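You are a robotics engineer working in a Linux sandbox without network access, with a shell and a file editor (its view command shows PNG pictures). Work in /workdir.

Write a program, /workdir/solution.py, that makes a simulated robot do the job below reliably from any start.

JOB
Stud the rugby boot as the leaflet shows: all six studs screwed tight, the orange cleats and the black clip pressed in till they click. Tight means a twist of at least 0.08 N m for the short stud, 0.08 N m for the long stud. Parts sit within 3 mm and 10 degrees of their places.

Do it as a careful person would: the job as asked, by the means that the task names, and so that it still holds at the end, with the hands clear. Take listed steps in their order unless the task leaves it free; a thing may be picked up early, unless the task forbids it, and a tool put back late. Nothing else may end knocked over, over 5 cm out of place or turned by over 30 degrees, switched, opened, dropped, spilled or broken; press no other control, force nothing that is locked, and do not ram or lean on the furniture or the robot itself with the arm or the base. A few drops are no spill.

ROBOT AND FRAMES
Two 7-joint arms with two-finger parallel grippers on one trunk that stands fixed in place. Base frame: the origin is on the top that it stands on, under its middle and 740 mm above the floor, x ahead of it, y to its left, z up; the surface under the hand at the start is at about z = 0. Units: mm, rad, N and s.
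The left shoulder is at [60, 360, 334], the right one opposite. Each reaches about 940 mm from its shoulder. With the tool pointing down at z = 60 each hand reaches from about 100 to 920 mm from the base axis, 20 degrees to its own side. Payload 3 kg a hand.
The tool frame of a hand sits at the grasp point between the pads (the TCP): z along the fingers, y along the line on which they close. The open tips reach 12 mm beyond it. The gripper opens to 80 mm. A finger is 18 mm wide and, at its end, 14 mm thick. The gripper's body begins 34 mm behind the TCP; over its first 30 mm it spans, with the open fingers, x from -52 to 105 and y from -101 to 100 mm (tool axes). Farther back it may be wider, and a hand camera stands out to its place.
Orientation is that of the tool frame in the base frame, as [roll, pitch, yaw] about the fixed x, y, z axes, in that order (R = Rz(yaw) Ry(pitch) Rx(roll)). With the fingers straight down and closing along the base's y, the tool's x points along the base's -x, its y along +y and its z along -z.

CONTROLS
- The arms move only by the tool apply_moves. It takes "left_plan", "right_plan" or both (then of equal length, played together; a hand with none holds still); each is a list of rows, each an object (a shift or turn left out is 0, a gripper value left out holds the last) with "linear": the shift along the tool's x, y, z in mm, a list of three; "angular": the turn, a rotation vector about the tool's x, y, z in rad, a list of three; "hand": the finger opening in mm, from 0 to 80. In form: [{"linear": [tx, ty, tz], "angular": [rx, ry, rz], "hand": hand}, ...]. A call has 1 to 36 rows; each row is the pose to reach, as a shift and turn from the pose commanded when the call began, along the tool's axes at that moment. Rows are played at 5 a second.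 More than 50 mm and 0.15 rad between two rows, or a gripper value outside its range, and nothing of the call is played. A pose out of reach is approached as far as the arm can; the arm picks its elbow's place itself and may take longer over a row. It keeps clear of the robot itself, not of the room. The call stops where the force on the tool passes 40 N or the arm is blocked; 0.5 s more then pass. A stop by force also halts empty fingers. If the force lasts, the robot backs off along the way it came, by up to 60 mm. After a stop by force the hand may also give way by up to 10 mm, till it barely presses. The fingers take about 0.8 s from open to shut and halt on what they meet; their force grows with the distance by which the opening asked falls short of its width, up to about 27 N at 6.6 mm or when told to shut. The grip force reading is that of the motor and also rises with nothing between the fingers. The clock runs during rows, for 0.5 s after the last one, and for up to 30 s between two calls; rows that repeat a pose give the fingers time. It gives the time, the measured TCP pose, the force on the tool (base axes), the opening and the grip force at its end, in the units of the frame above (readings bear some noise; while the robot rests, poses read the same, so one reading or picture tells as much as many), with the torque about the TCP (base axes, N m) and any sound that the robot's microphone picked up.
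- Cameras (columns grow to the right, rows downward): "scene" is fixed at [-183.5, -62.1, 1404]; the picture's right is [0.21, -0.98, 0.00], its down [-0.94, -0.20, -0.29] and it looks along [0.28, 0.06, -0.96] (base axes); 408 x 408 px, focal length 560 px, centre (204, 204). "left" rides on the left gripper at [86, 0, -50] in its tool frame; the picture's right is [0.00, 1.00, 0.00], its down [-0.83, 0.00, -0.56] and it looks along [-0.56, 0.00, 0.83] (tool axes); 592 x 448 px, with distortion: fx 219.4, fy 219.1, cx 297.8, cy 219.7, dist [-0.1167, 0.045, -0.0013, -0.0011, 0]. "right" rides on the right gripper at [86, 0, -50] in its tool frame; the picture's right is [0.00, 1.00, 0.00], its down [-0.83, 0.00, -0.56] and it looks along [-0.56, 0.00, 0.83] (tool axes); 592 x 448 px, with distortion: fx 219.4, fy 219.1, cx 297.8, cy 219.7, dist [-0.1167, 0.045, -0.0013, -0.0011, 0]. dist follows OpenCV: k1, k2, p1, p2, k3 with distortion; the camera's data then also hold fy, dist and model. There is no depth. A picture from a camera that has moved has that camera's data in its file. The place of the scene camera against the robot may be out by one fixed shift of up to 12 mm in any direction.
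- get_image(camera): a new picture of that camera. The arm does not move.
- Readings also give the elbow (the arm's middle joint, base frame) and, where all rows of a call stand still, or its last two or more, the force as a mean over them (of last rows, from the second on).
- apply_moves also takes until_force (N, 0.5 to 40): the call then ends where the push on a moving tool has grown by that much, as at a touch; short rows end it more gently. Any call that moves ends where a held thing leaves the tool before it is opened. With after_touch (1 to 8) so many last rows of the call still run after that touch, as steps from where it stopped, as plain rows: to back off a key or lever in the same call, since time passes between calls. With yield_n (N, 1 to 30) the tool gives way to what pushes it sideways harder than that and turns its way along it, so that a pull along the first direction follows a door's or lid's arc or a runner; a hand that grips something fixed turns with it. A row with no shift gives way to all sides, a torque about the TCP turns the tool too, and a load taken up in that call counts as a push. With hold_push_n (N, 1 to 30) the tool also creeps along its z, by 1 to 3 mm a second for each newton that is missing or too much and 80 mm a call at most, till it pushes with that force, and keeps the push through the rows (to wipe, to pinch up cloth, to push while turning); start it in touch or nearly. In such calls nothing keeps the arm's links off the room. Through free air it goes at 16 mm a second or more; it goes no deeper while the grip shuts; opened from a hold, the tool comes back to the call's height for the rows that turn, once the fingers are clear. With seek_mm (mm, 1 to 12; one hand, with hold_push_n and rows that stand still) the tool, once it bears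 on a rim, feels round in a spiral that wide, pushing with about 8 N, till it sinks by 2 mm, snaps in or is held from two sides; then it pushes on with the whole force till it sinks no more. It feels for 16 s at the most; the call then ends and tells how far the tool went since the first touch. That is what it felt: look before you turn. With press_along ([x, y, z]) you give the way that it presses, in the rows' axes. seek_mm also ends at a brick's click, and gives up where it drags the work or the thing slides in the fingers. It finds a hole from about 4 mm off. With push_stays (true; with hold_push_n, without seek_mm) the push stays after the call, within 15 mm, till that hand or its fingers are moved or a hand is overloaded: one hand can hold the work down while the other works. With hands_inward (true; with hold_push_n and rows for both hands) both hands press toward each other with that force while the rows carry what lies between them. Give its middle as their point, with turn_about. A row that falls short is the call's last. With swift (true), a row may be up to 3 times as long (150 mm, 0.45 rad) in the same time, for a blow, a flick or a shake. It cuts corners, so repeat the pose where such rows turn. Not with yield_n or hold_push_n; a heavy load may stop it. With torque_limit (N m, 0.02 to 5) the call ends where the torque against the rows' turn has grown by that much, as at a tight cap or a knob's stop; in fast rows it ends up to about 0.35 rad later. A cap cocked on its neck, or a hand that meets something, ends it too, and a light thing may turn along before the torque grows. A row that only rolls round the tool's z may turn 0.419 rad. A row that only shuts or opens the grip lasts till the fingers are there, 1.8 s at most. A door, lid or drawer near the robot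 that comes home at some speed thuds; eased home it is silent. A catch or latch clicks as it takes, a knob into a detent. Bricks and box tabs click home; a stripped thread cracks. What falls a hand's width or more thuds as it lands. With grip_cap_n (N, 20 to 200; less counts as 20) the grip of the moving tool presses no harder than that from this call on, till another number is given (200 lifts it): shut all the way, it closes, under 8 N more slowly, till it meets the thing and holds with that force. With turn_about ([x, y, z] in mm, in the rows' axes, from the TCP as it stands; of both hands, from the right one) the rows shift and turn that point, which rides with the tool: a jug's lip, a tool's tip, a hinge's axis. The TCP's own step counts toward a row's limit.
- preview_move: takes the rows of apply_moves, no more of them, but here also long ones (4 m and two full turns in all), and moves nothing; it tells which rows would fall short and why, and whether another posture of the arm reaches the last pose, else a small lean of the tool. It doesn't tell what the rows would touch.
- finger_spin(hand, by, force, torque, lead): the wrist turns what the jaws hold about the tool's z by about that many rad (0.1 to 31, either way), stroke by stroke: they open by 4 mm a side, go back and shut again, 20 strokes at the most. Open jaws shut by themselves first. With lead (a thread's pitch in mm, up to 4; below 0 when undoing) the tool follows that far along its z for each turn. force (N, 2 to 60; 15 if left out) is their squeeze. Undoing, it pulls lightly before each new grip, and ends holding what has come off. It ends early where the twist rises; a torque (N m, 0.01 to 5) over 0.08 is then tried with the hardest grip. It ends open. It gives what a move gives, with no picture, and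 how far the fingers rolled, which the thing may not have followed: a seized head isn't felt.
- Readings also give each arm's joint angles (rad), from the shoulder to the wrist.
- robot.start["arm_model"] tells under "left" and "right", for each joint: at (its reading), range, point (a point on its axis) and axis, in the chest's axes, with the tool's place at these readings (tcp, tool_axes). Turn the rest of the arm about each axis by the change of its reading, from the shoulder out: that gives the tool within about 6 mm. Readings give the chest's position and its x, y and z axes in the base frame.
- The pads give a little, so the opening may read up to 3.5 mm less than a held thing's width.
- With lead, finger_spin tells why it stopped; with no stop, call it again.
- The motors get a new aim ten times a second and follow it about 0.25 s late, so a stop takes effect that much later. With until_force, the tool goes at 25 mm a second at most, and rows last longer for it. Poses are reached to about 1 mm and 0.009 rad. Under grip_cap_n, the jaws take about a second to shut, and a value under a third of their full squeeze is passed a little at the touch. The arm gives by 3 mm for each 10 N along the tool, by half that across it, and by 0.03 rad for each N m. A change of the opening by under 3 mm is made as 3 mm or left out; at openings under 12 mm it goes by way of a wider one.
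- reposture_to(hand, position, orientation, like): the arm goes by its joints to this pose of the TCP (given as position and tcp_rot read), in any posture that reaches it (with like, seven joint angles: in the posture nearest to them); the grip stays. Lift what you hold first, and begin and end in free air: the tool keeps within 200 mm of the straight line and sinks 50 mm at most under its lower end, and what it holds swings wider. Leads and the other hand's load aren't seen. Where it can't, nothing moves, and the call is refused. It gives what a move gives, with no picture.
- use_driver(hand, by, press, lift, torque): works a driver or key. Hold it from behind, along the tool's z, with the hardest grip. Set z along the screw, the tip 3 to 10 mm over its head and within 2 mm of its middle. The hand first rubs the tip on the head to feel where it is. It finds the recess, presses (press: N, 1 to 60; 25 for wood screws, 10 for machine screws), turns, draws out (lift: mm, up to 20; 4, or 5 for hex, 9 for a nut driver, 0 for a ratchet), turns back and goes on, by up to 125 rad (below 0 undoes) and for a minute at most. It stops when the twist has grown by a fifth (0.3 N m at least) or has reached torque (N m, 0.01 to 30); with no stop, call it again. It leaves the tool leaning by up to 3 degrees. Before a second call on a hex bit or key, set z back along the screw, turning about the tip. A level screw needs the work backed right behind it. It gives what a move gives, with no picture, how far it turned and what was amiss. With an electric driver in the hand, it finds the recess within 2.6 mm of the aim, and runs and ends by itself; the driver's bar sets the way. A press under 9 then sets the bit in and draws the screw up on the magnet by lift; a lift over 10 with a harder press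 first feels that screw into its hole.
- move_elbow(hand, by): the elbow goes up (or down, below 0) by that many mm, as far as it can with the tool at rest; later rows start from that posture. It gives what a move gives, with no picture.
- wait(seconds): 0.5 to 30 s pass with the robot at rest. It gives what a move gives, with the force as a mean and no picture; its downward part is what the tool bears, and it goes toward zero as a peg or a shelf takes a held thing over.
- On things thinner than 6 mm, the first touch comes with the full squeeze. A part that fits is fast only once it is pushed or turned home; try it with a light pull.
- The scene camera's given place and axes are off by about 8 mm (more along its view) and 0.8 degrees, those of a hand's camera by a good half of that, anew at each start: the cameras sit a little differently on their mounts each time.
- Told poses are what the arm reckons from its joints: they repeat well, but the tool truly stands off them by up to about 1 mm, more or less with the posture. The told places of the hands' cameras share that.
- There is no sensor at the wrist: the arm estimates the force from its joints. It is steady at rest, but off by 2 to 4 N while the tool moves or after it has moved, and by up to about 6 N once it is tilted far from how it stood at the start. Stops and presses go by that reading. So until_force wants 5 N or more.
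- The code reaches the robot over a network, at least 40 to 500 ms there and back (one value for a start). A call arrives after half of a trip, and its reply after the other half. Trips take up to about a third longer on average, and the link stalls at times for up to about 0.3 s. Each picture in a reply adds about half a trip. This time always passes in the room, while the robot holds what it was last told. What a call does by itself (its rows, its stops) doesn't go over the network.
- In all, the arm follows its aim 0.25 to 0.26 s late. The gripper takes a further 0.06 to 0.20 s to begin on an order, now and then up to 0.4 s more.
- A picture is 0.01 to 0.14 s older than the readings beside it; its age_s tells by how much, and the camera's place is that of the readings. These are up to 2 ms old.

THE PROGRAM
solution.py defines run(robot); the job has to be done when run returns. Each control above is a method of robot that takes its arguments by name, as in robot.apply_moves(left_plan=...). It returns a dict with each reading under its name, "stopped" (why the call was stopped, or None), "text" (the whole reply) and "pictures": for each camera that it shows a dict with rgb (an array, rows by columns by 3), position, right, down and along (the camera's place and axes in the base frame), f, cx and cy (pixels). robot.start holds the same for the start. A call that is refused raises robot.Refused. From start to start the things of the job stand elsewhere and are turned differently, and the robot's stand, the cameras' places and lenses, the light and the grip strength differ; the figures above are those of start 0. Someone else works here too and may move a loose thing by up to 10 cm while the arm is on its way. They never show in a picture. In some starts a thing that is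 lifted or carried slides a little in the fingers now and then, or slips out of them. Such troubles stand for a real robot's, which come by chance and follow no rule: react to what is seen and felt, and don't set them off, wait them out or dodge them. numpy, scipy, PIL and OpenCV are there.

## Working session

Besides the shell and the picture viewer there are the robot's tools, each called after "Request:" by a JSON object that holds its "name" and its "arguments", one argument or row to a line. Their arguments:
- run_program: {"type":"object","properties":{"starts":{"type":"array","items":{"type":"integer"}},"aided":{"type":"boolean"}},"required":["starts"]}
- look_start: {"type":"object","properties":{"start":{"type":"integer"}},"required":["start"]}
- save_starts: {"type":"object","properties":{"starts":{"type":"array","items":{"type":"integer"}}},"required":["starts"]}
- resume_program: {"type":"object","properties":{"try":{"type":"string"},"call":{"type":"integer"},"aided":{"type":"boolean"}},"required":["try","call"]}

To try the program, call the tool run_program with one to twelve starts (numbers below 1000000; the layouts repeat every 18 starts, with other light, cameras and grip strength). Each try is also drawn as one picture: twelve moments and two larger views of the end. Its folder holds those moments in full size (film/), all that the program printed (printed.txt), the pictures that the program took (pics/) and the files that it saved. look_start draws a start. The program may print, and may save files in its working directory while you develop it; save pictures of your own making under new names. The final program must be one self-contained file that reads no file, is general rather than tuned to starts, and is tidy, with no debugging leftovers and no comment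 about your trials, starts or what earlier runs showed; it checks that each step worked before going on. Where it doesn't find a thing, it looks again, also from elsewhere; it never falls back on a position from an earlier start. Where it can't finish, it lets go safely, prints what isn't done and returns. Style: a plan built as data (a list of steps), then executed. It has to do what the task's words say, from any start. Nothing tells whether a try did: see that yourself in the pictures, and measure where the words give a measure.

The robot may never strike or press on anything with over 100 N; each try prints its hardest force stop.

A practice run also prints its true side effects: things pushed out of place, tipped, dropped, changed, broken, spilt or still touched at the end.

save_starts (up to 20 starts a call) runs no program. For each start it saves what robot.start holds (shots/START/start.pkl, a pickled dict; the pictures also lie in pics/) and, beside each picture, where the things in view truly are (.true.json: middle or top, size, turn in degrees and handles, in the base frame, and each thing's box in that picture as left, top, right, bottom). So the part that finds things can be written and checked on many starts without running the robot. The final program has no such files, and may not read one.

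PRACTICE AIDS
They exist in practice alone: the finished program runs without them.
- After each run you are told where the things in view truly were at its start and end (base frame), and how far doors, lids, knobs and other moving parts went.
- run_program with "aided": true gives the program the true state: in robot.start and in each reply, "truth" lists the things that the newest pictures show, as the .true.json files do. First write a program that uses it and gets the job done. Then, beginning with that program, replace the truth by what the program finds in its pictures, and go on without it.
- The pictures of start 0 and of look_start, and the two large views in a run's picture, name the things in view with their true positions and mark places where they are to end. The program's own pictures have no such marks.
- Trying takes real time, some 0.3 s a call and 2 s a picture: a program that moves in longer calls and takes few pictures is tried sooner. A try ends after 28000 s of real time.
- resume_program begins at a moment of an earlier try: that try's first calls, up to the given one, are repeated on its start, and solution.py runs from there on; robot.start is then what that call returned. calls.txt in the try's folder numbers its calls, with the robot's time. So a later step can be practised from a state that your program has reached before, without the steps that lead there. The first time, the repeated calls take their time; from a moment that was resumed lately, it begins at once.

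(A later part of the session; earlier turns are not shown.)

Request:
{"name": "run_program", "arguments": {
  "starts": [54,61,69,55,60,62,63,74,58,59,66,68],
  "aided": true
}}

```text
start 54: the program ran to its end; ended at 1727 s after 942 calls; force stops 0; side effects: none; picture: runs/035_start54/film.png
truly, at the start (base frame, mm): long stud middle [292.0, 281.0, 8.0], turned -76.0 degrees; short stud middle [387.0, 39.0, 8.0], turned -41.0 degrees; short stud middle [378.0, 0.0, 8.0], turned -38.0 degrees; grip cleat middle [352.0, -148.0, 6.0], turned 80.0 degrees; grip cleat middle [328.0, 102.0, 6.0], turned -109.0 degrees; grip cleat middle [343.0, -101.0, 6.0], turned 94.0 degrees; shank clip middle [50.0, -191.0, 8.0], turned 151.0 degrees; leaflet middle [521.0, -29.0, 133.0], turned -91.0 degrees; parts bin middle [501.0, 395.0, 63.0], turned -87.0 degrees; rugby boot middle [256.0, -50.0, 79.0], turned -90.0 degrees
truly, at the end (base frame, mm): long stud middle [238.0, 48.0, 127.0], turned 88.0 degrees; long stud middle [280.0, 45.0, 127.0], turned 90.0 degrees; short stud middle [185.0, -90.0, 8.0], turned -137.0 degrees; short stud middle [277.0, -125.0, 132.0], turned 5.0 degrees; short stud middle [284.0, -81.0, 132.0], turned 149.0 degrees; short stud middle [223.0, -78.0, 132.0], turned 87.0 degrees; grip cleat middle [120.0, 50.0, 6.0], turned 172.0 degrees; grip cleat middle [352.0, -148.0, 6.0], turned 80.0 degrees; grip cleat middle [328.0, 102.0, 6.0], turned -109.0 degrees; grip cleat middle [343.0, -101.0, 6.0], turned 94.0 degrees; shank clip middle [50.0, -191.0, 8.0], turned 151.0 degrees; parts bin middle [501.0, 395.0, 63.0], turned -87.0 degrees; clipboard middle [501.0, -495.0, 9.0], turned -176.0 degrees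; cleat holder middle [266.0, -290.0, 8.0], turned -90.0 degrees
screw in short stud 4: no hand has room to grip the short stud at [185. -91.]
screw in short stud 4: no hand has room to grip the short stud at [185. -91.]
screw in short stud 4: no hand has room to grip the short stud at [185. -91.]
screw in short stud 4: no hand has room to grip the short stud at [185. -91.]
screw in short stud 4: no hand has room to grip the short stud at [185. -91.]
screw in short stud 4: no hand has room to grip the short stud at [185. -91.]
screw in short stud 4: no hand has room to grip the short stud at [185. -91.]
screw in short stud 4: no hand has room to grip the short stud at [185. -91.]
screw in short stud 4: no hand has room to grip the short stud at [185. -91.]
screw in short stud 4: no hand has room to grip the short stud at [185. -91.]
Not done: screw in short stud 4; press in cleat 1; press in cleat 2; press in cleat 3; press in cleat 4; press in clip 1
66@77 66@77 197@340 313@587 500@896 618@1157 753@1396 942@1725 942@1725

start 61: the program ran to its end; ended at 3156 s after 1555 calls; force stops 0; side effects: none; picture: runs/035_start61/film.png
truly, at the start (base frame, mm): long stud middle [397.0, 447.0, 8.0], turned -157.0 degrees; long stud middle [266.0, 232.0, 8.0], turned -133.0 degrees; short stud middle [287.0, 462.0, 8.0], turned -127.0 degrees; short stud middle [455.0, 221.0, 8.0], turned -73.0 degrees; short stud middle [393.0, 328.0, 8.0], turned -79.0 degrees; short stud middle [312.0, 307.0, 8.0], turned 70.0 degrees; grip cleat middle [314.0, 226.0, 18.0], turned -121.0 degrees; grip cleat middle [253.0, -85.0, 6.0], turned 147.0 degrees; grip cleat middle [403.0, -207.0, 6.0], turned 78.0 degrees; grip cleat middle [438.0, 104.0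, 6.0], turned -16.0 degrees; shank clip middle [158.0, -125.0, 8.0], turned 168.0 degrees; leaflet middle [605.0, 124.0, 133.0], turned -90.0 degrees; rugby boot middle [356.0, 150.0, 79.0], turned -90.0 degrees; parts bin middle [601.0, 595.0, 63.0], turned -87.0 degrees; stud holder middle [366.0, 385.0, 8.0], turned -90.0 degrees
truly, at the end (base frame, mm): long stud middle [378.0, 245.0, 127.0], turned 90.0 degrees; long stud middle [336.0, 248.0, 127.0], turned 90.0 degrees; short stud middle [375.0, 75.0, 132.0], turned 90.0 degrees; short stud middle [317.0, 78.0, 132.0], turned 89.0 degrees; short stud middle [321.0, 122.0, 132.0], turned 90.0 degrees; short stud middle [382.0, 119.0, 132.0], turned 88.0 degrees; grip cleat middle [342.0, 49.0, 129.0], turned 86.0 degrees; grip cleat middle [379.0, 206.0, 125.0], turned 84.0 degrees; grip cleat middle [332.0, 209.0, 125.0], turned 85.0 degrees; grip cleat middle [349.0, 99.0, 131.0], turned 87.0 degrees; shank clip middle [355.0, 162.0, 127.0], turned -93.0 degrees; stud holder middle [353.0, 386.0, 8.0], turned -95.0 degrees; parts bin middle [601.0, 595.0, 63.0], turned -87.0 degrees; rugby boot middle [351.0, 150.0, 79.0], turned -93.0 degrees; clipboard middle [601.0, -295.0, 9.0], turned -176.0 degrees
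The boot is studded.
65@102 65@102 195@407 341@712 478@1011 694@1486 838@1791 995@2105 1061@2211 1134@2327 1233@2497 1321@2653 1550@3144 1555@3156

start 69: the program ran to its end; ended at 3431 s after 2039 calls; force stops 0; side effects: none; picture: runs/035_start69/film.png
truly, at the start (base frame, mm): long stud middle [158.0, 5.0, 8.0], turned 155.0 degrees; long stud middle [391.0, 111.0, 8.0], turned -112.0 degrees; short stud middle [231.0, 317.0, 8.0], turned 55.0 degrees; short stud middle [181.0, 247.0, 8.0], turned 130.0 degrees; short stud middle [272.0, 151.0, 8.0], turned 41.0 degrees; short stud middle [378.0, 190.0, 8.0], turned 60.0 degrees; grip cleat middle [141.0, -138.0, 6.0], turned -70.0 degrees; grip cleat middle [323.0, -157.0, 6.0], turned -25.0 degrees; grip cleat middle [311.0, -357.0, 6.0], turned -17.0 degrees; grip cleat middle [143.0, -82.0, 6.0], turned -19.0 degrees; shank clip middle [355.0, 27.0, 8.0], turned 143.0 degrees; leaflet middle [520.0, 6.0, 133.0], turned -90.0 degrees; rugby boot middle [256.0, 0.0, 79.0], turned -90.0 degrees; cleat holder middle [266.0, -240.0, 8.0], turned -90.0 degrees; parts bin middle [501.0, 445.0, 63.0], turned -87.0 degrees
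truly, at the end (base frame, mm): long stud middle [279.0, 94.0, 127.0], turned 90.0 degrees; long stud middle [237.0, 98.0, 127.0], turned 72.0 degrees; short stud middle [277.0, -32.0, 132.0], turned 87.0 degrees; short stud middle [269.0, -76.0, 132.0], turned 85.0 degrees; short stud middle [212.0, -70.0, 132.0], turned 70.0 degrees; short stud middle [217.0, -27.0, 132.0], turned 85.0 degrees; grip cleat middle [231.0, 59.0, 125.0], turned 85.0 degrees; grip cleat middle [244.0, -51.0, 131.0], turned 84.0 degrees; grip cleat middle [278.0, 55.0, 125.0], turned 85.0 degrees; shank clip middle [355.0, 27.0, 8.0], turned 143.0 degrees; parts bin middle [501.0, 445.0, 63.0], turned -87.0 degrees; clipboard middle [501.0, -445.0, 9.0], turned -176.0 degrees; cleat holder middle [266.0, -240.0, 8.0], turned -90.0 degrees; stud holder middle [266.0, 235.0, 8.0], turned -90.0 degrees
press in cleat 1: the left hand is empty
press in cleat 1: reposture_to was refused: it found no way there; nothing moved
press in cleat 4: no loose cleat shows on the table
press in cleat 4: no loose cleat shows on the table
press in cleat 4: no loose cleat shows on the table
press in cleat 4: no loose cleat shows on the table
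press in cleat 4: no loose cleat shows on the table
press in cleat 4: no loose cleat shows on the table
press in cleat 4: no loose cleat shows on the table
press in cleat 4: no loose cleat shows on the table
press in cleat 4: no loose cleat shows on the table
press in cleat 4: no loose cleat shows on the table
Not done: press in cleat 4; press in clip 1
65@78 65@78 223@389 362@645 489@951 616@1226 715@1507 851@1831 1162@2255 1245@2365 1308@2451 2036@3418 2038@3431

start 55: the program ran to its end; ended at 2464 s after 1410 calls; force stops 1, the hardest at 47 N; side effects: none; picture: runs/035_start55/film.png
truly, at the start (base frame, mm): long stud middle [365.0, 65.0, 8.0], turned -170.0 degrees; long stud middle [419.0, 65.0, 8.0], turned 122.0 degrees; short stud middle [239.0, 213.0, 8.0], turned 53.0 degrees; short stud middle [311.0, 235.0, 8.0], turned -146.0 degrees; short stud middle [181.0, 102.0, 8.0], turned 59.0 degrees; short stud middle [437.0, -188.0, 8.0], turned 73.0 degrees; grip cleat middle [139.0, -170.0, 6.0], turned -45.0 degrees; grip cleat middle [210.0, -184.0, 6.0], turned 53.0 degrees; grip cleat middle [383.0, -201.0, 6.0], turned 147.0 degrees; grip cleat middle [195.0, -441.0, 6.0], turned 157.0 degrees; shank clip middle [411.0, -40.0, 8.0], turned -97.0 degrees; parts bin middle [551.0, 345.0, 63.0], turned -87.0 degrees; leaflet middle [567.0, -104.0, 133.0], turned -90.0 degrees
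truly, at the end (base frame, mm): long stud middle [329.0, -8.0, 127.0], turned 90.0 degrees; long stud middle [286.0, -6.0, 127.0], turned 91.0 degrees; short stud middle [270.0, -176.0, 133.0], turned 89.0 degrees; short stud middle [327.0, -178.0, 133.0], turned 89.0 degrees; short stud middle [334.0, -134.0, 133.0], turned 89.0 degrees; short stud middle [273.0, -132.0, 133.0], turned 93.0 degrees; grip cleat middle [330.0, -47.0, 125.0], turned 87.0 degrees; grip cleat middle [301.0, -155.0, 132.0], turned 87.0 degrees; grip cleat middle [295.0, -205.0, 130.0], turned 87.0 degrees; grip cleat middle [283.0, -45.0, 125.0], turned 86.0 degrees; shank clip middle [307.0, -91.0, 127.0], turned -92.0 degrees; parts bin middle [551.0, 345.0, 63.0], turned -87.0 degrees; clipboard middle [551.0, -545.0, 9.0], turned -176.0 degrees; cleat holder middle [316.0, -340.0, 8.0], turned -90.0 degrees
The boot is studded.
65@74 65@74 197@341 327@601 466@875 580@1157 711@1400 852@1650 940@1756 1063@1945 1158@2072 1279@2235 1407@2458 1410@2464

start 60: the program ran to its end; ended at 2385 s after 1478 calls; force stops 0; side effects: none; picture: runs/035_start60/film.png
truly, at the start (base frame, mm): long stud middle [446.0, -15.0, 8.0], turned -70.0 degrees; short stud middle [494.0, 133.0, 8.0], turned -146.0 degrees; short stud middle [407.0, 407.0, 8.0], turned -109.0 degrees; short stud middle [434.0, 57.0, 8.0], turned 151.0 degrees; grip cleat middle [473.0, -103.0, 6.0], turned 65.0 degrees; grip cleat middle [343.0, -307.0, 6.0], turned 22.0 degrees; grip cleat middle [335.0, -110.0, 6.0], turned 165.0 degrees; shank clip middle [416.0, -73.0, 7.0], turned 87.0 degrees; leaflet middle [623.0, 50.0, 133.0], turned -90.0 degrees; rugby boot middle [356.0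, 50.0, 79.0], turned -90.0 degrees; cleat holder middle [366.0, -190.0, 8.0], turned -90.0 degrees; stud holder middle [366.0, 285.0, 8.0], turned -90.0 degrees; parts bin middle [601.0, 495.0, 63.0], turned -87.0 degrees; clipboard middle [601.0, -395.0, 9.0], turned -176.0 degrees
truly, at the end (base frame, mm): long stud middle [380.0, 145.0, 127.0], turned 89.0 degrees; long stud middle [338.0, 149.0, 127.0], turned 87.0 degrees; short stud middle [371.0, -25.0, 132.0], turned 85.0 degrees; short stud middle [319.0, 24.0, 132.0], turned 71.0 degrees; short stud middle [380.0, 19.0, 132.0], turned 27.0 degrees; short stud middle [314.0, -20.0, 132.0], turned 84.0 degrees; grip cleat middle [337.0, -50.0, 129.0], turned -95.0 degrees; grip cleat middle [379.0, 106.0, 126.0], turned 84.0 degrees; grip cleat middle [346.0, 0.0, 131.0], turned 84.0 degrees; grip cleat middle [333.0, 110.0, 125.0], turned 84.0 degrees; shank clip middle [354.0, 63.0, 127.0], turned 84.0 degrees; parts bin middle [601.0, 495.0, 63.0], turned -87.0 degrees; clipboard middle [601.0, -395.0, 9.0], turned -176.0 degrees; stud holder middle [366.0, 285.0, 8.0], turned -90.0 degrees; cleat holder middle [366.0, -190.0, 8.0], turned -90.0 degrees
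press in cleat 4: the left hand stopped 199 mm short on its way (stopped in row 9 (left hand): the held thing left the tool; the commanded pose is now the measured one)
The boot is studded.
66@79 66@79 246@416 404@690 548@953 673@1176 803@1407 926@1638 1005@1739 1094@1867 1162@1954 1298@2136 1476@2380 1478@2384

start 62: the program ran to its end; ended at 2532 s after 1472 calls; force stops 0; side effects: none; picture: runs/035_start62/film.png
truly, at the start (base frame, mm): long stud middle [182.0, -85.0, 8.0], turned 36.0 degrees; long stud middle [389.0, 174.0, 8.0], turned -23.0 degrees; short stud middle [209.0, 288.0, 8.0], turned -43.0 degrees; short stud middle [187.0, 201.0, 8.0], turned -35.0 degrees; short stud middle [214.0, -6.0, 8.0], turned -35.0 degrees; short stud middle [246.0, 143.0, 8.0], turned 178.0 degrees; grip cleat middle [178.0, -144.0, 6.0], turned 147.0 degrees; grip cleat middle [420.0, -151.0, 6.0], turned 156.0 degrees; grip cleat middle [393.0, -105.0, 6.0], turned -170.0 degrees; grip cleat middle [402.0, 11.0, 6.0], turned 35.0 degrees; shank clip middle [376.0, -391.0, 8.0], turned 12.0 degrees; leaflet middle [573.0, 0.0, 133.0], turned -90.0 degrees; rugby boot middle [306.0, 0.0, 79.0], turned -90.0 degrees; clipboard middle [551.0, -445.0, 9.0], turned -176.0 degrees
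truly, at the end (base frame, mm): long stud middle [328.0, 95.0, 127.0], turned 87.0 degrees; long stud middle [286.0, 98.0, 127.0], turned 88.0 degrees; short stud middle [328.0, -32.0, 132.0], turned 87.0 degrees; short stud middle [263.0, -70.0, 132.0], turned 26.0 degrees; short stud middle [320.0, -75.0, 132.0], turned 87.0 degrees; short stud middle [267.0, -27.0, 132.0], turned 26.0 degrees; grip cleat middle [287.0, -101.0, 129.0], turned 85.0 degrees; grip cleat middle [295.0, -51.0, 131.0], turned 86.0 degrees; grip cleat middle [281.0, 59.0, 125.0], turned 85.0 degrees; grip cleat middle [328.0, 56.0, 125.0], turned 84.0 degrees; shank clip middle [303.0, 12.0, 127.0], turned -95.0 degrees; parts bin middle [551.0, 445.0, 63.0], turned -87.0 degrees; clipboard middle [551.0, -445.0, 9.0], turned -176.0 degrees; cleat holder middle [316.0, -240.0, 8.0], turned -90.0 degrees; stud holder middle [316.0, 235.0, 8.0], turned -90.0 degrees
screw in short stud 2: the right hand is empty
The boot is studded.
65@74 65@74 196@339 321@562 548@970 689@1297 867@1629 1053@1971 1158@2100 1248@2221 1331@2321 1390@2394 1470@2527 1472@2532

start 63: the program ran to its end; ended at 2702 s after 1258 calls; force stops 0; side effects: none; picture: runs/035_start63/film.png
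truly, at the start (base frame, mm): long stud middle [391.0, 340.0, 8.0], turned 118.0 degrees; short stud middle [389.0, 7.0, 8.0], turned 5.0 degrees; short stud middle [455.0, 259.0, 8.0], turned 33.0 degrees; grip cleat middle [390.0, -50.0, 6.0], turned -164.0 degrees; grip cleat middle [441.0, -116.0, 6.0], turned 41.0 degrees; shank clip middle [179.0, -14.0, 8.0], turned -16.0 degrees; leaflet middle [573.0, 0.0, 133.0], turned -90.0 degrees; parts bin middle [551.0, 445.0, 63.0], turned -87.0 degrees; stud holder middle [316.0, 235.0, 8.0], turned -90.0 degrees; rugby boot middle [306.0, 0.0, 79.0], turned -90.0 degrees
truly, at the end (base frame, mm): long stud middle [286.0, 98.0, 127.0], turned 89.0 degrees; long stud middle [329.0, 95.0, 127.0], turned 31.0 degrees; short stud middle [265.0, -71.0, 132.0], turned 90.0 degrees; short stud middle [322.0, -75.0, 132.0], turned 87.0 degrees; short stud middle [269.0, -27.0, 132.0], turned 86.0 degrees; short stud middle [330.0, -31.0, 132.0], turned 87.0 degrees; grip cleat middle [328.0, 56.0, 125.0], turned 86.0 degrees; grip cleat middle [289.0, -100.0, 129.0], turned 85.0 degrees; grip cleat middle [282.0, 59.0, 125.0], turned 87.0 degrees; grip cleat middle [296.0, -51.0, 130.0], turned 86.0 degrees; shank clip middle [304.0, 12.0, 127.0], turned 86.0 degrees; parts bin middle [551.0, 445.0, 63.0], turned -87.0 degrees; clipboard middle [551.0, -445.0, 9.0], turned -176.0 degrees; cleat holder middle [316.0, -240.0, 8.0], turned -90.0 degrees; stud holder middle [316.0, 235.0, 8.0], turned -90.0 degrees
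The boot is studded.
65@95 65@95 183@430 299@683 433@963 552@1240 661@1534 745@1799 866@2013 952@2158 1035@2295 1129@2446 1256@2697 1258@2702

start 74: the program ran to its end; ended at 2076 s after 1252 calls; force stops 0; side effects: none; picture: runs/035_start74/film.png
truly, at the start (base frame, mm): long stud middle [237.0, 224.0, 8.0], turned -15.0 degrees; long stud middle [443.0, -47.0, 8.0], turned 145.0 degrees; short stud middle [330.0, 101.0, 8.0], turned 135.0 degrees; short stud middle [264.0, 8.0, 8.0], turned -19.0 degrees; short stud middle [498.0, 129.0, 8.0], turned -99.0 degrees; short stud middle [457.0, 132.0, 8.0], turned 140.0 degrees; grip cleat middle [475.0, -94.0, 6.0], turned -83.0 degrees; grip cleat middle [284.0, -55.0, 6.0], turned 40.0 degrees; grip cleat middle [190.0, -147.0, 6.0], turned 159.0 degrees; grip cleat middle [240.0, 68.0, 6.0], turned -98.0 degrees; shank clip middle [464.0, 55.0, 8.0], turned -173.0 degrees; parts bin middle [601.0, 395.0, 63.0], turned -87.0 degrees; leaflet middle [623.0, -50.0, 133.0], turned -90.0 degrees; stud holder middle [366.0, 185.0, 8.0], turned -90.0 degrees; rugby boot middle [356.0, -50.0, 79.0], turned -90.0 degrees; clipboard middle [601.0, -495.0, 9.0], turned -176.0 degrees
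truly, at the end (base frame, mm): long stud middle [379.0, 46.0, 127.0], turned 88.0 degrees; long stud middle [337.0, 49.0, 127.0], turned 89.0 degrees; short stud middle [381.0, -81.0, 132.0], turned 87.0 degrees; short stud middle [316.0, -120.0, 132.0], turned 85.0 degrees; short stud middle [374.0, -124.0, 132.0], turned 88.0 degrees; short stud middle [320.0, -76.0, 132.0], turned 85.0 degrees; grip cleat middle [348.0, -100.0, 131.0], turned 85.0 degrees; grip cleat middle [333.0, 10.0, 125.0], turned 85.0 degrees; grip cleat middle [379.0, 7.0, 125.0], turned 84.0 degrees; grip cleat middle [341.0, -150.0, 129.0], turned 86.0 degrees; shank clip middle [355.0, -37.0, 127.0], turned -94.0 degrees; parts bin middle [601.0, 395.0, 63.0], turned -87.0 degrees; clipboard middle [601.0, -495.0, 9.0], turned -176.0 degrees; cleat holder middle [366.0, -290.0, 8.0], turned -90.0 degrees; stud holder middle [366.0, 185.0, 8.0], turned -90.0 degrees
press in cleat 1: reposture_to was refused: it found no way there; nothing moved
The boot is studded.
65@74 65@74 195@340 362@622 464@869 591@1083 724@1314 860@1548 981@1722 1045@1800 1110@1880 1199@1994 1248@2070 1251@2076

start 58: the program ran to its end; ended at 2341 s after 1245 calls; force stops 0; side effects: none; picture: runs/035_start58/film.png
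truly, at the start (base frame, mm): long stud middle [269.0, 46.0, 8.0], turned 121.0 degrees; long stud middle [245.0, -13.0, 8.0], turned 58.0 degrees; short stud middle [278.0, 239.0, 8.0], turned -116.0 degrees; short stud middle [474.0, 89.0, 8.0], turned -94.0 degrees; short stud middle [440.0, 12.0, 8.0], turned -123.0 degrees; short stud middle [387.0, 306.0, 8.0], turned -27.0 degrees; grip cleat middle [477.0, -216.0, 6.0], turned -136.0 degrees; grip cleat middle [266.0, -201.0, 6.0], turned 52.0 degrees; grip cleat middle [449.0, -39.0, 6.0], turned -142.0 degrees; grip cleat middle [174.0, -70.0, 6.0], turned 149.0 degrees; shank clip middle [237.0, -86.0, 8.0], turned 30.0 degrees; parts bin middle [601.0, 395.0, 63.0], turned -87.0 degrees; leaflet middle [619.0, -25.0, 133.0], turned -91.0 degrees; rugby boot middle [356.0, -50.0, 79.0], turned -90.0 degrees; cleat holder middle [366.0, -290.0, 8.0], turned -90.0 degrees; stud holder middle [366.0, 185.0, 8.0], turned -90.0 degrees
truly, at the end (base frame, mm): long stud middle [337.0, 50.0, 127.0], turned 89.0 degrees; long stud middle [379.0, 46.0, 127.0], turned 91.0 degrees; short stud middle [314.0, -119.0, 131.0], turned 85.0 degrees; short stud middle [318.0, -75.0, 132.0], turned 86.0 degrees; short stud middle [379.0, -80.0, 132.0], turned 88.0 degrees; short stud middle [371.0, -123.0, 131.0], turned 87.0 degrees; grip cleat middle [337.0, -149.0, 128.0], turned 84.0 degrees; grip cleat middle [379.0, 7.0, 125.0], turned 85.0 degrees; grip cleat middle [346.0, -100.0, 130.0], turned 85.0 degrees; grip cleat middle [332.0, 11.0, 125.0], turned 85.0 degrees; shank clip middle [353.0, -36.0, 127.0], turned -96.0 degrees; parts bin middle [601.0, 395.0, 63.0], turned -87.0 degrees; clipboard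 middle [601.0, -495.0, 9.0], turned -176.0 degrees; cleat holder middle [366.0, -290.0, 8.0], turned -90.0 degrees; stud holder middle [366.0, 185.0, 8.0], turned -90.0 degrees
The boot is studded.
65@73 65@73 142@308 280@547 380@803 490@1067 591@1317 726@1617 815@1736 903@1861 989@1976 1155@2182 1240@2330 1245@2341

start 59: the program ran to its end; ended at 2117 s after 1237 calls; force stops 0; side effects: none; picture: runs/035_start59/film.png
truly, at the start (base frame, mm): long stud middle [264.0, 408.0, 8.0], turned 158.0 degrees; long stud middle [278.0, 247.0, 8.0], turned 59.0 degrees; short stud middle [227.0, 194.0, 8.0], turned 130.0 degrees; short stud middle [468.0, 402.0, 8.0], turned -49.0 degrees; short stud middle [356.0, 304.0, 8.0], turned -107.0 degrees; short stud middle [442.0, 48.0, 8.0], turned -14.0 degrees; grip cleat middle [439.0, 247.0, 6.0], turned 10.0 degrees; grip cleat middle [214.0, 90.0, 6.0], turned -63.0 degrees; grip cleat middle [318.0, -20.0, 6.0], turned -54.0 degrees; grip cleat middle [450.0, -20.0, 6.0], turned -31.0 degrees; shank clip middle [121.0, -148.0, 8.0], turned -132.0 degrees; leaflet middle [600.0, 115.0, 133.0], turned -95.0 degrees; rugby boot middle [356.0, 150.0, 79.0], turned -90.0 degrees; stud holder middle [366.0, 385.0, 8.0], turned -90.0 degrees; cleat holder middle [366.0, -90.0, 8.0], turned -90.0 degrees; parts bin middle [601.0, 595.0, 63.0], turned -87.0 degrees
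truly, at the end (base frame, mm): long stud middle [335.0, 248.0, 127.0], turned 93.0 degrees; long stud middle [377.0, 247.0, 127.0], turned 92.0 degrees; short stud middle [386.0, 121.0, 132.0], turned 92.0 degrees; short stud middle [380.0, 77.0, 132.0], turned 93.0 degrees; short stud middle [324.0, 122.0, 132.0], turned 91.0 degrees; short stud middle [323.0, 78.0, 132.0], turned 91.0 degrees; grip cleat middle [379.0, 208.0, 125.0], turned 89.0 degrees; grip cleat middle [332.0, 209.0, 125.0], turned 87.0 degrees; grip cleat middle [349.0, 50.0, 129.0], turned 89.0 degrees; grip cleat middle [353.0, 100.0, 131.0], turned 87.0 degrees; shank clip middle [357.0, 163.0, 127.0], turned -91.0 degrees; stud holder middle [366.0, 385.0, 8.0], turned -90.0 degrees; parts bin middle [601.0, 595.0, 63.0], turned -87.0 degrees; rugby boot middle [354.0, 151.0, 79.0], turned -91.0 degrees; clipboard middle [601.0, -295.0, 9.0], turned -176.0 degrees
The boot is studded.
65@75 65@75 209@354 312@626 436@840 573@1141 709@1373 837@1613 919@1710 1000@1802 1086@1909 1176@2023 1231@2107 1237@2117

start 66: the program ran to its end; ended at 2302 s after 1155 calls; force stops 0; side effects: none; picture: runs/035_start66/film.png
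truly, at the start (base frame, mm): long stud middle [438.0, -64.0, 8.0], turned 46.0 degrees; long stud middle [306.0, 359.0, 8.0], turned 8.0 degrees; short stud middle [244.0, 125.0, 8.0], turned -70.0 degrees; short stud middle [246.0, 191.0, 8.0], turned -105.0 degrees; short stud middle [367.0, 393.0, 8.0], turned 78.0 degrees; short stud middle [427.0, 142.0, 8.0], turned -153.0 degrees; grip cleat middle [407.0, -222.0, 6.0], turned -116.0 degrees; grip cleat middle [399.0, -143.0, 6.0], turned 5.0 degrees; grip cleat middle [284.0, 26.0, 6.0], turned -145.0 degrees; grip cleat middle [360.0, -328.0, 6.0], turned -95.0 degrees; shank clip middle [222.0, -82.0, 7.0], turned -114.0 degrees; parts bin middle [601.0, 495.0, 63.0], turned -87.0 degrees; stud holder middle [366.0, 285.0, 8.0], turned -90.0 degrees; leaflet middle [615.0, 18.0, 133.0], turned -88.0 degrees; rugby boot middle [356.0, 50.0, 79.0], turned -90.0 degrees; clipboard middle [601.0, -395.0, 9.0], turned -176.0 degrees
truly, at the end (base frame, mm): long stud middle [378.0, 145.0, 127.0], turned 88.0 degrees; long stud middle [335.0, 148.0, 127.0], turned 93.0 degrees; short stud middle [380.0, 19.0, 132.0], turned 87.0 degrees; short stud middle [319.0, 23.0, 132.0], turned 87.0 degrees; short stud middle [372.0, -25.0, 132.0], turned 90.0 degrees; short stud middle [315.0, -21.0, 132.0], turned 87.0 degrees; grip cleat middle [331.0, 109.0, 125.0], turned 86.0 degrees; grip cleat middle [378.0, 106.0, 125.0], turned 87.0 degrees; grip cleat middle [339.0, -51.0, 129.0], turned 84.0 degrees; grip cleat middle [346.0, -1.0, 131.0], turned 85.0 degrees; shank clip middle [354.0, 62.0, 127.0], turned -94.0 degrees; parts bin middle [601.0, 495.0, 63.0], turned -87.0 degrees; clipboard middle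 [601.0, -395.0, 9.0], turned -176.0 degrees; stud holder middle [366.0, 285.0, 8.0], turned -90.0 degrees
screw in short stud 3: reposture_to was refused: it found no way there; nothing moved
press in cleat 2: the left hand is empty
The boot is studded.
65@74 65@74 178@326 246@548 337@796 425@1050 583@1379 728@1698 817@1819 905@1936 975@2025 1067@2160 1151@2296 1154@2302

start 68: the program ran to its end; ended at 1996 s after 1214 calls; force stops 0; side effects: none; picture: runs/035_start68/film.png
truly, at the start (base frame, mm): long stud middle [500.0, 91.0, 8.0], turned 131.0 degrees; long stud middle [381.0, 119.0, 8.0], turned -3.0 degrees; short stud middle [425.0, 306.0, 8.0], turned 76.0 degrees; short stud middle [234.0, 220.0, 8.0], turned -166.0 degrees; short stud middle [324.0, 302.0, 8.0], turned 158.0 degrees; short stud middle [286.0, 264.0, 8.0], turned -93.0 degrees; grip cleat middle [447.0, -32.0, 6.0], turned -14.0 degrees; grip cleat middle [479.0, -111.0, 6.0], turned -96.0 degrees; grip cleat middle [299.0, -21.0, 6.0], turned -130.0 degrees; grip cleat middle [484.0, -280.0, 6.0], turned -29.0 degrees; shank clip middle [257.0, -190.0, 8.0], turned 172.0 degrees; parts bin middle [601.0, 395.0, 63.0], turned -87.0 degrees; leaflet middle [623.0, -50.0, 133.0], turned -90.0 degrees; stud holder middle [366.0, 185.0, 8.0], turned -90.0 degrees; rugby boot middle [356.0, -50.0, 79.0], turned -90.0 degrees
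truly, at the end (base frame, mm): long stud middle [338.0, 49.0, 127.0], turned 85.0 degrees; long stud middle [380.0, 44.0, 127.0], turned 88.0 degrees; short stud middle [377.0, -82.0, 132.0], turned 86.0 degrees; short stud middle [310.0, -119.0, 132.0], turned 84.0 degrees; short stud middle [368.0, -125.0, 132.0], turned 85.0 degrees; short stud middle [316.0, -75.0, 132.0], turned 85.0 degrees; grip cleat middle [332.0, 10.0, 125.0], turned 83.0 degrees; grip cleat middle [343.0, -100.0, 131.0], turned 82.0 degrees; grip cleat middle [379.0, 5.0, 125.0], turned 84.0 degrees; grip cleat middle [334.0, -150.0, 129.0], turned 82.0 degrees; shank clip middle [353.0, -37.0, 127.0], turned 84.0 degrees; parts bin middle [601.0, 395.0, 63.0], turned -87.0 degrees; clipboard middle [601.0, -495.0, 9.0], turned -176.0 degrees; cleat holder middle [366.0, -290.0, 8.0], turned -90.0 degrees; stud holder middle [366.0, 185.0, 8.0], turned -90.0 degrees
The boot is studded.
65@68 65@68 160@331 281@535 412@759 499@973 607@1162 717@1357 808@1478 908@1601 1012@1719 1134@1871 1211@1991 1214@1996
```

```bash
cd /workdir/dev; ls; wc -l src/*; ls /workdir; ls /workdir/runs | tail -30; cat lg.sh fit.sh tr.sh res.sh build.sh
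```

```text
b1.py
ba1.py
bak
base.py
build.sh
cam.py
clipset.pkl
dbg.py
e.py
e0r.npy
e_cleat.py
e_data.py
e_full.py
e_geo.py
e_hand.py
e_hand2.py
e_jig.py
e_leaf.py
e_leaf2.py
e_leaf3.py
e_part.py
e_probe.py
e_pv.py
e_r.py
e_state.py
e_survey.py
e_tight.py
ex.py
fit.sh
fix023.pkl
inhand.py
kin.py
layouts.py
lg.sh
lib.py
log.py
mkset.py
mont.py
offl.py
res.sh
set.pkl
sol.py
src
stubs.py
sub.py
t1.py
t2.py
t_block.py
t_block2.py
t_boot.py
t_clip.py
t_clip2.py
t_clip3.py
t_find.py
t_grip.py
t_ho.py
t_match.py
t_q.py
t_q2.py
t_q3.py
t_q4.py
t_sim.py
t_x.py
t_y.py
t_z.py
th.py
tr.sh
truthrig.py
   23 src/00_head.py
  109 src/10_geom.py
  113 src/20_kin.py
  204 src/30_motion.py
   74 src/40_view.py
  111 src/45_boot.py
   85 src/50_parts.py
   69 src/60_scene.py
  111 src/62_find.py
   92 src/63_match.py
  203 src/65_plan.py
   59 src/70_rig.py
  132 src/75_look.py
  163 src/80_handle.py
  211 src/85_fit.py
   52 src/90_job.py
 1811 total
dev
m0.png
m1.png
m2.png
pics
runs
shots
solution.py
start0
v.png
v2.png
032_start49
032_start50
032_start51
032_start53
032_start56
033_start0
033_start1
033_start11
033_start12
033_start15
033_start2
033_start3
033_start4
033_start5
033_start6
033_start7
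033_start8
034_start7
035_start54
035_start55
035_start58
035_start59
035_start60
035_start61
035_start62
035_start63
035_start66
035_start68
035_start69
035_start74
#!/bin/bash
# lg.sh run from to : compact log
awk -v a=$2 -v b=$3 '{ if ($1!="##") n=$1; if (n>=a && n<=b) print }' /workdir/runs/$1/log.txt | sed -E 's/ \[[-0-9. ]*\] (\[|$)/ \1/; s/\[ +/[/g; s/ +/ /g; s/ apply / /; s/^([0-9]+) [a-z_>]*>([a-z_]+>[a-z_]+>[a-z_]+) /\1 \2 /; s/ right / R /; s/ left / L /' | cut -c1-${4:-200}
#!/bin/bash
# fit.sh run from to : contact phases, compact
python3 - "$@" <<'P'
import sys,re
run,a,b=sys.argv[1],int(sys.argv[2]),int(sys.argv[3]); n=0; out=''
for l in open(f'/workdir/runs/{run}/log.txt'):
    if l[0].isdigit(): n=int(l.split()[0])
    if not a<=n<=b: continue
    if l.startswith('## boot'):
        v=re.search(r'\[([^]]*)\] (\d+)',l); t=re.search(r'rugby b (\[[^]]*\] y\S+ t\S+)',l); out+=f"\n boot {' '.join(v[1].split())} n{v[2]} {t[1] if t else ''} |"
    elif l.startswith('## rise'): out+=' r'+l.split()[2]
    elif l.startswith(('## STEP','## TROUBLE')): out+='\n'+l[3:100].strip()
    elif re.search('bear_down|snap_in>line|catch_thread>line|finge ',l):
        p=re.search(r'p=\[([^]]*)\]',l)[1].split(); F=re.search(r'F=\[([^]]*)\]',l)[1].split()
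        k='b' if 'bear_down' in l else 'S' if 'finge ' in l else ''
        if k=='b' and not out.rstrip().split()[-1].startswith('b'): out+=f'\n   {n} ({p[0]},{p[1]})'
        out+=f" {k}{p[2]}:{F[2]}"+(' SNAP' if 'heard' in l else '')+(' '+' '.join(re.findall(r'rolled: (\S+?)\'|(rose)',l)[0]) if k=='S' else '')+(' TIGHT' if 'rose' in l else '')
print(out)
P
#!/bin/bash
# tr.sh run [before] [after] : log lines round each trouble
grep -B${2:-3} -A${3:-0} "## TROUBLE" /workdir/runs/$1/log.txt | sed -E 's/ +/ /g; s/carry_out>//g; s/\[ /[/g; s/ apply / /; s/ \(the readings.*//; s/; the commanded.*//; s/ t=[0-9.]+//' | cut -c1-${4:-230}
#!/bin/bash
# res.sh statefile body.py : build a solution that starts from a frozen state
cd /workdir/dev; python - "$1" > e_state.py <<'P'
import sys; print('STATE=',open(sys.argv[1],'rb').read())
P
cat >> e_state.py <<'P'
def resumed(robot,calls=0):
    global RIG
    rig=RIG=Rig(robot); thaw(rig,pickle.loads(STATE)); rig.calls=calls
    for a in rig.arms.values(): a.p,a.R=a.measured()
    return rig
P
cat log.py e_full.py e_state.py $2 > e.py; ./build.sh e.py
#!/bin/bash
# build.sh [experiment.py]
cd /workdir/dev; cat src/*.py > sol.py
if [ -n "$1" ]; then cat sol.py dbg.py $1 > ../solution.py; else cp sol.py ../solution.py; fi
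```

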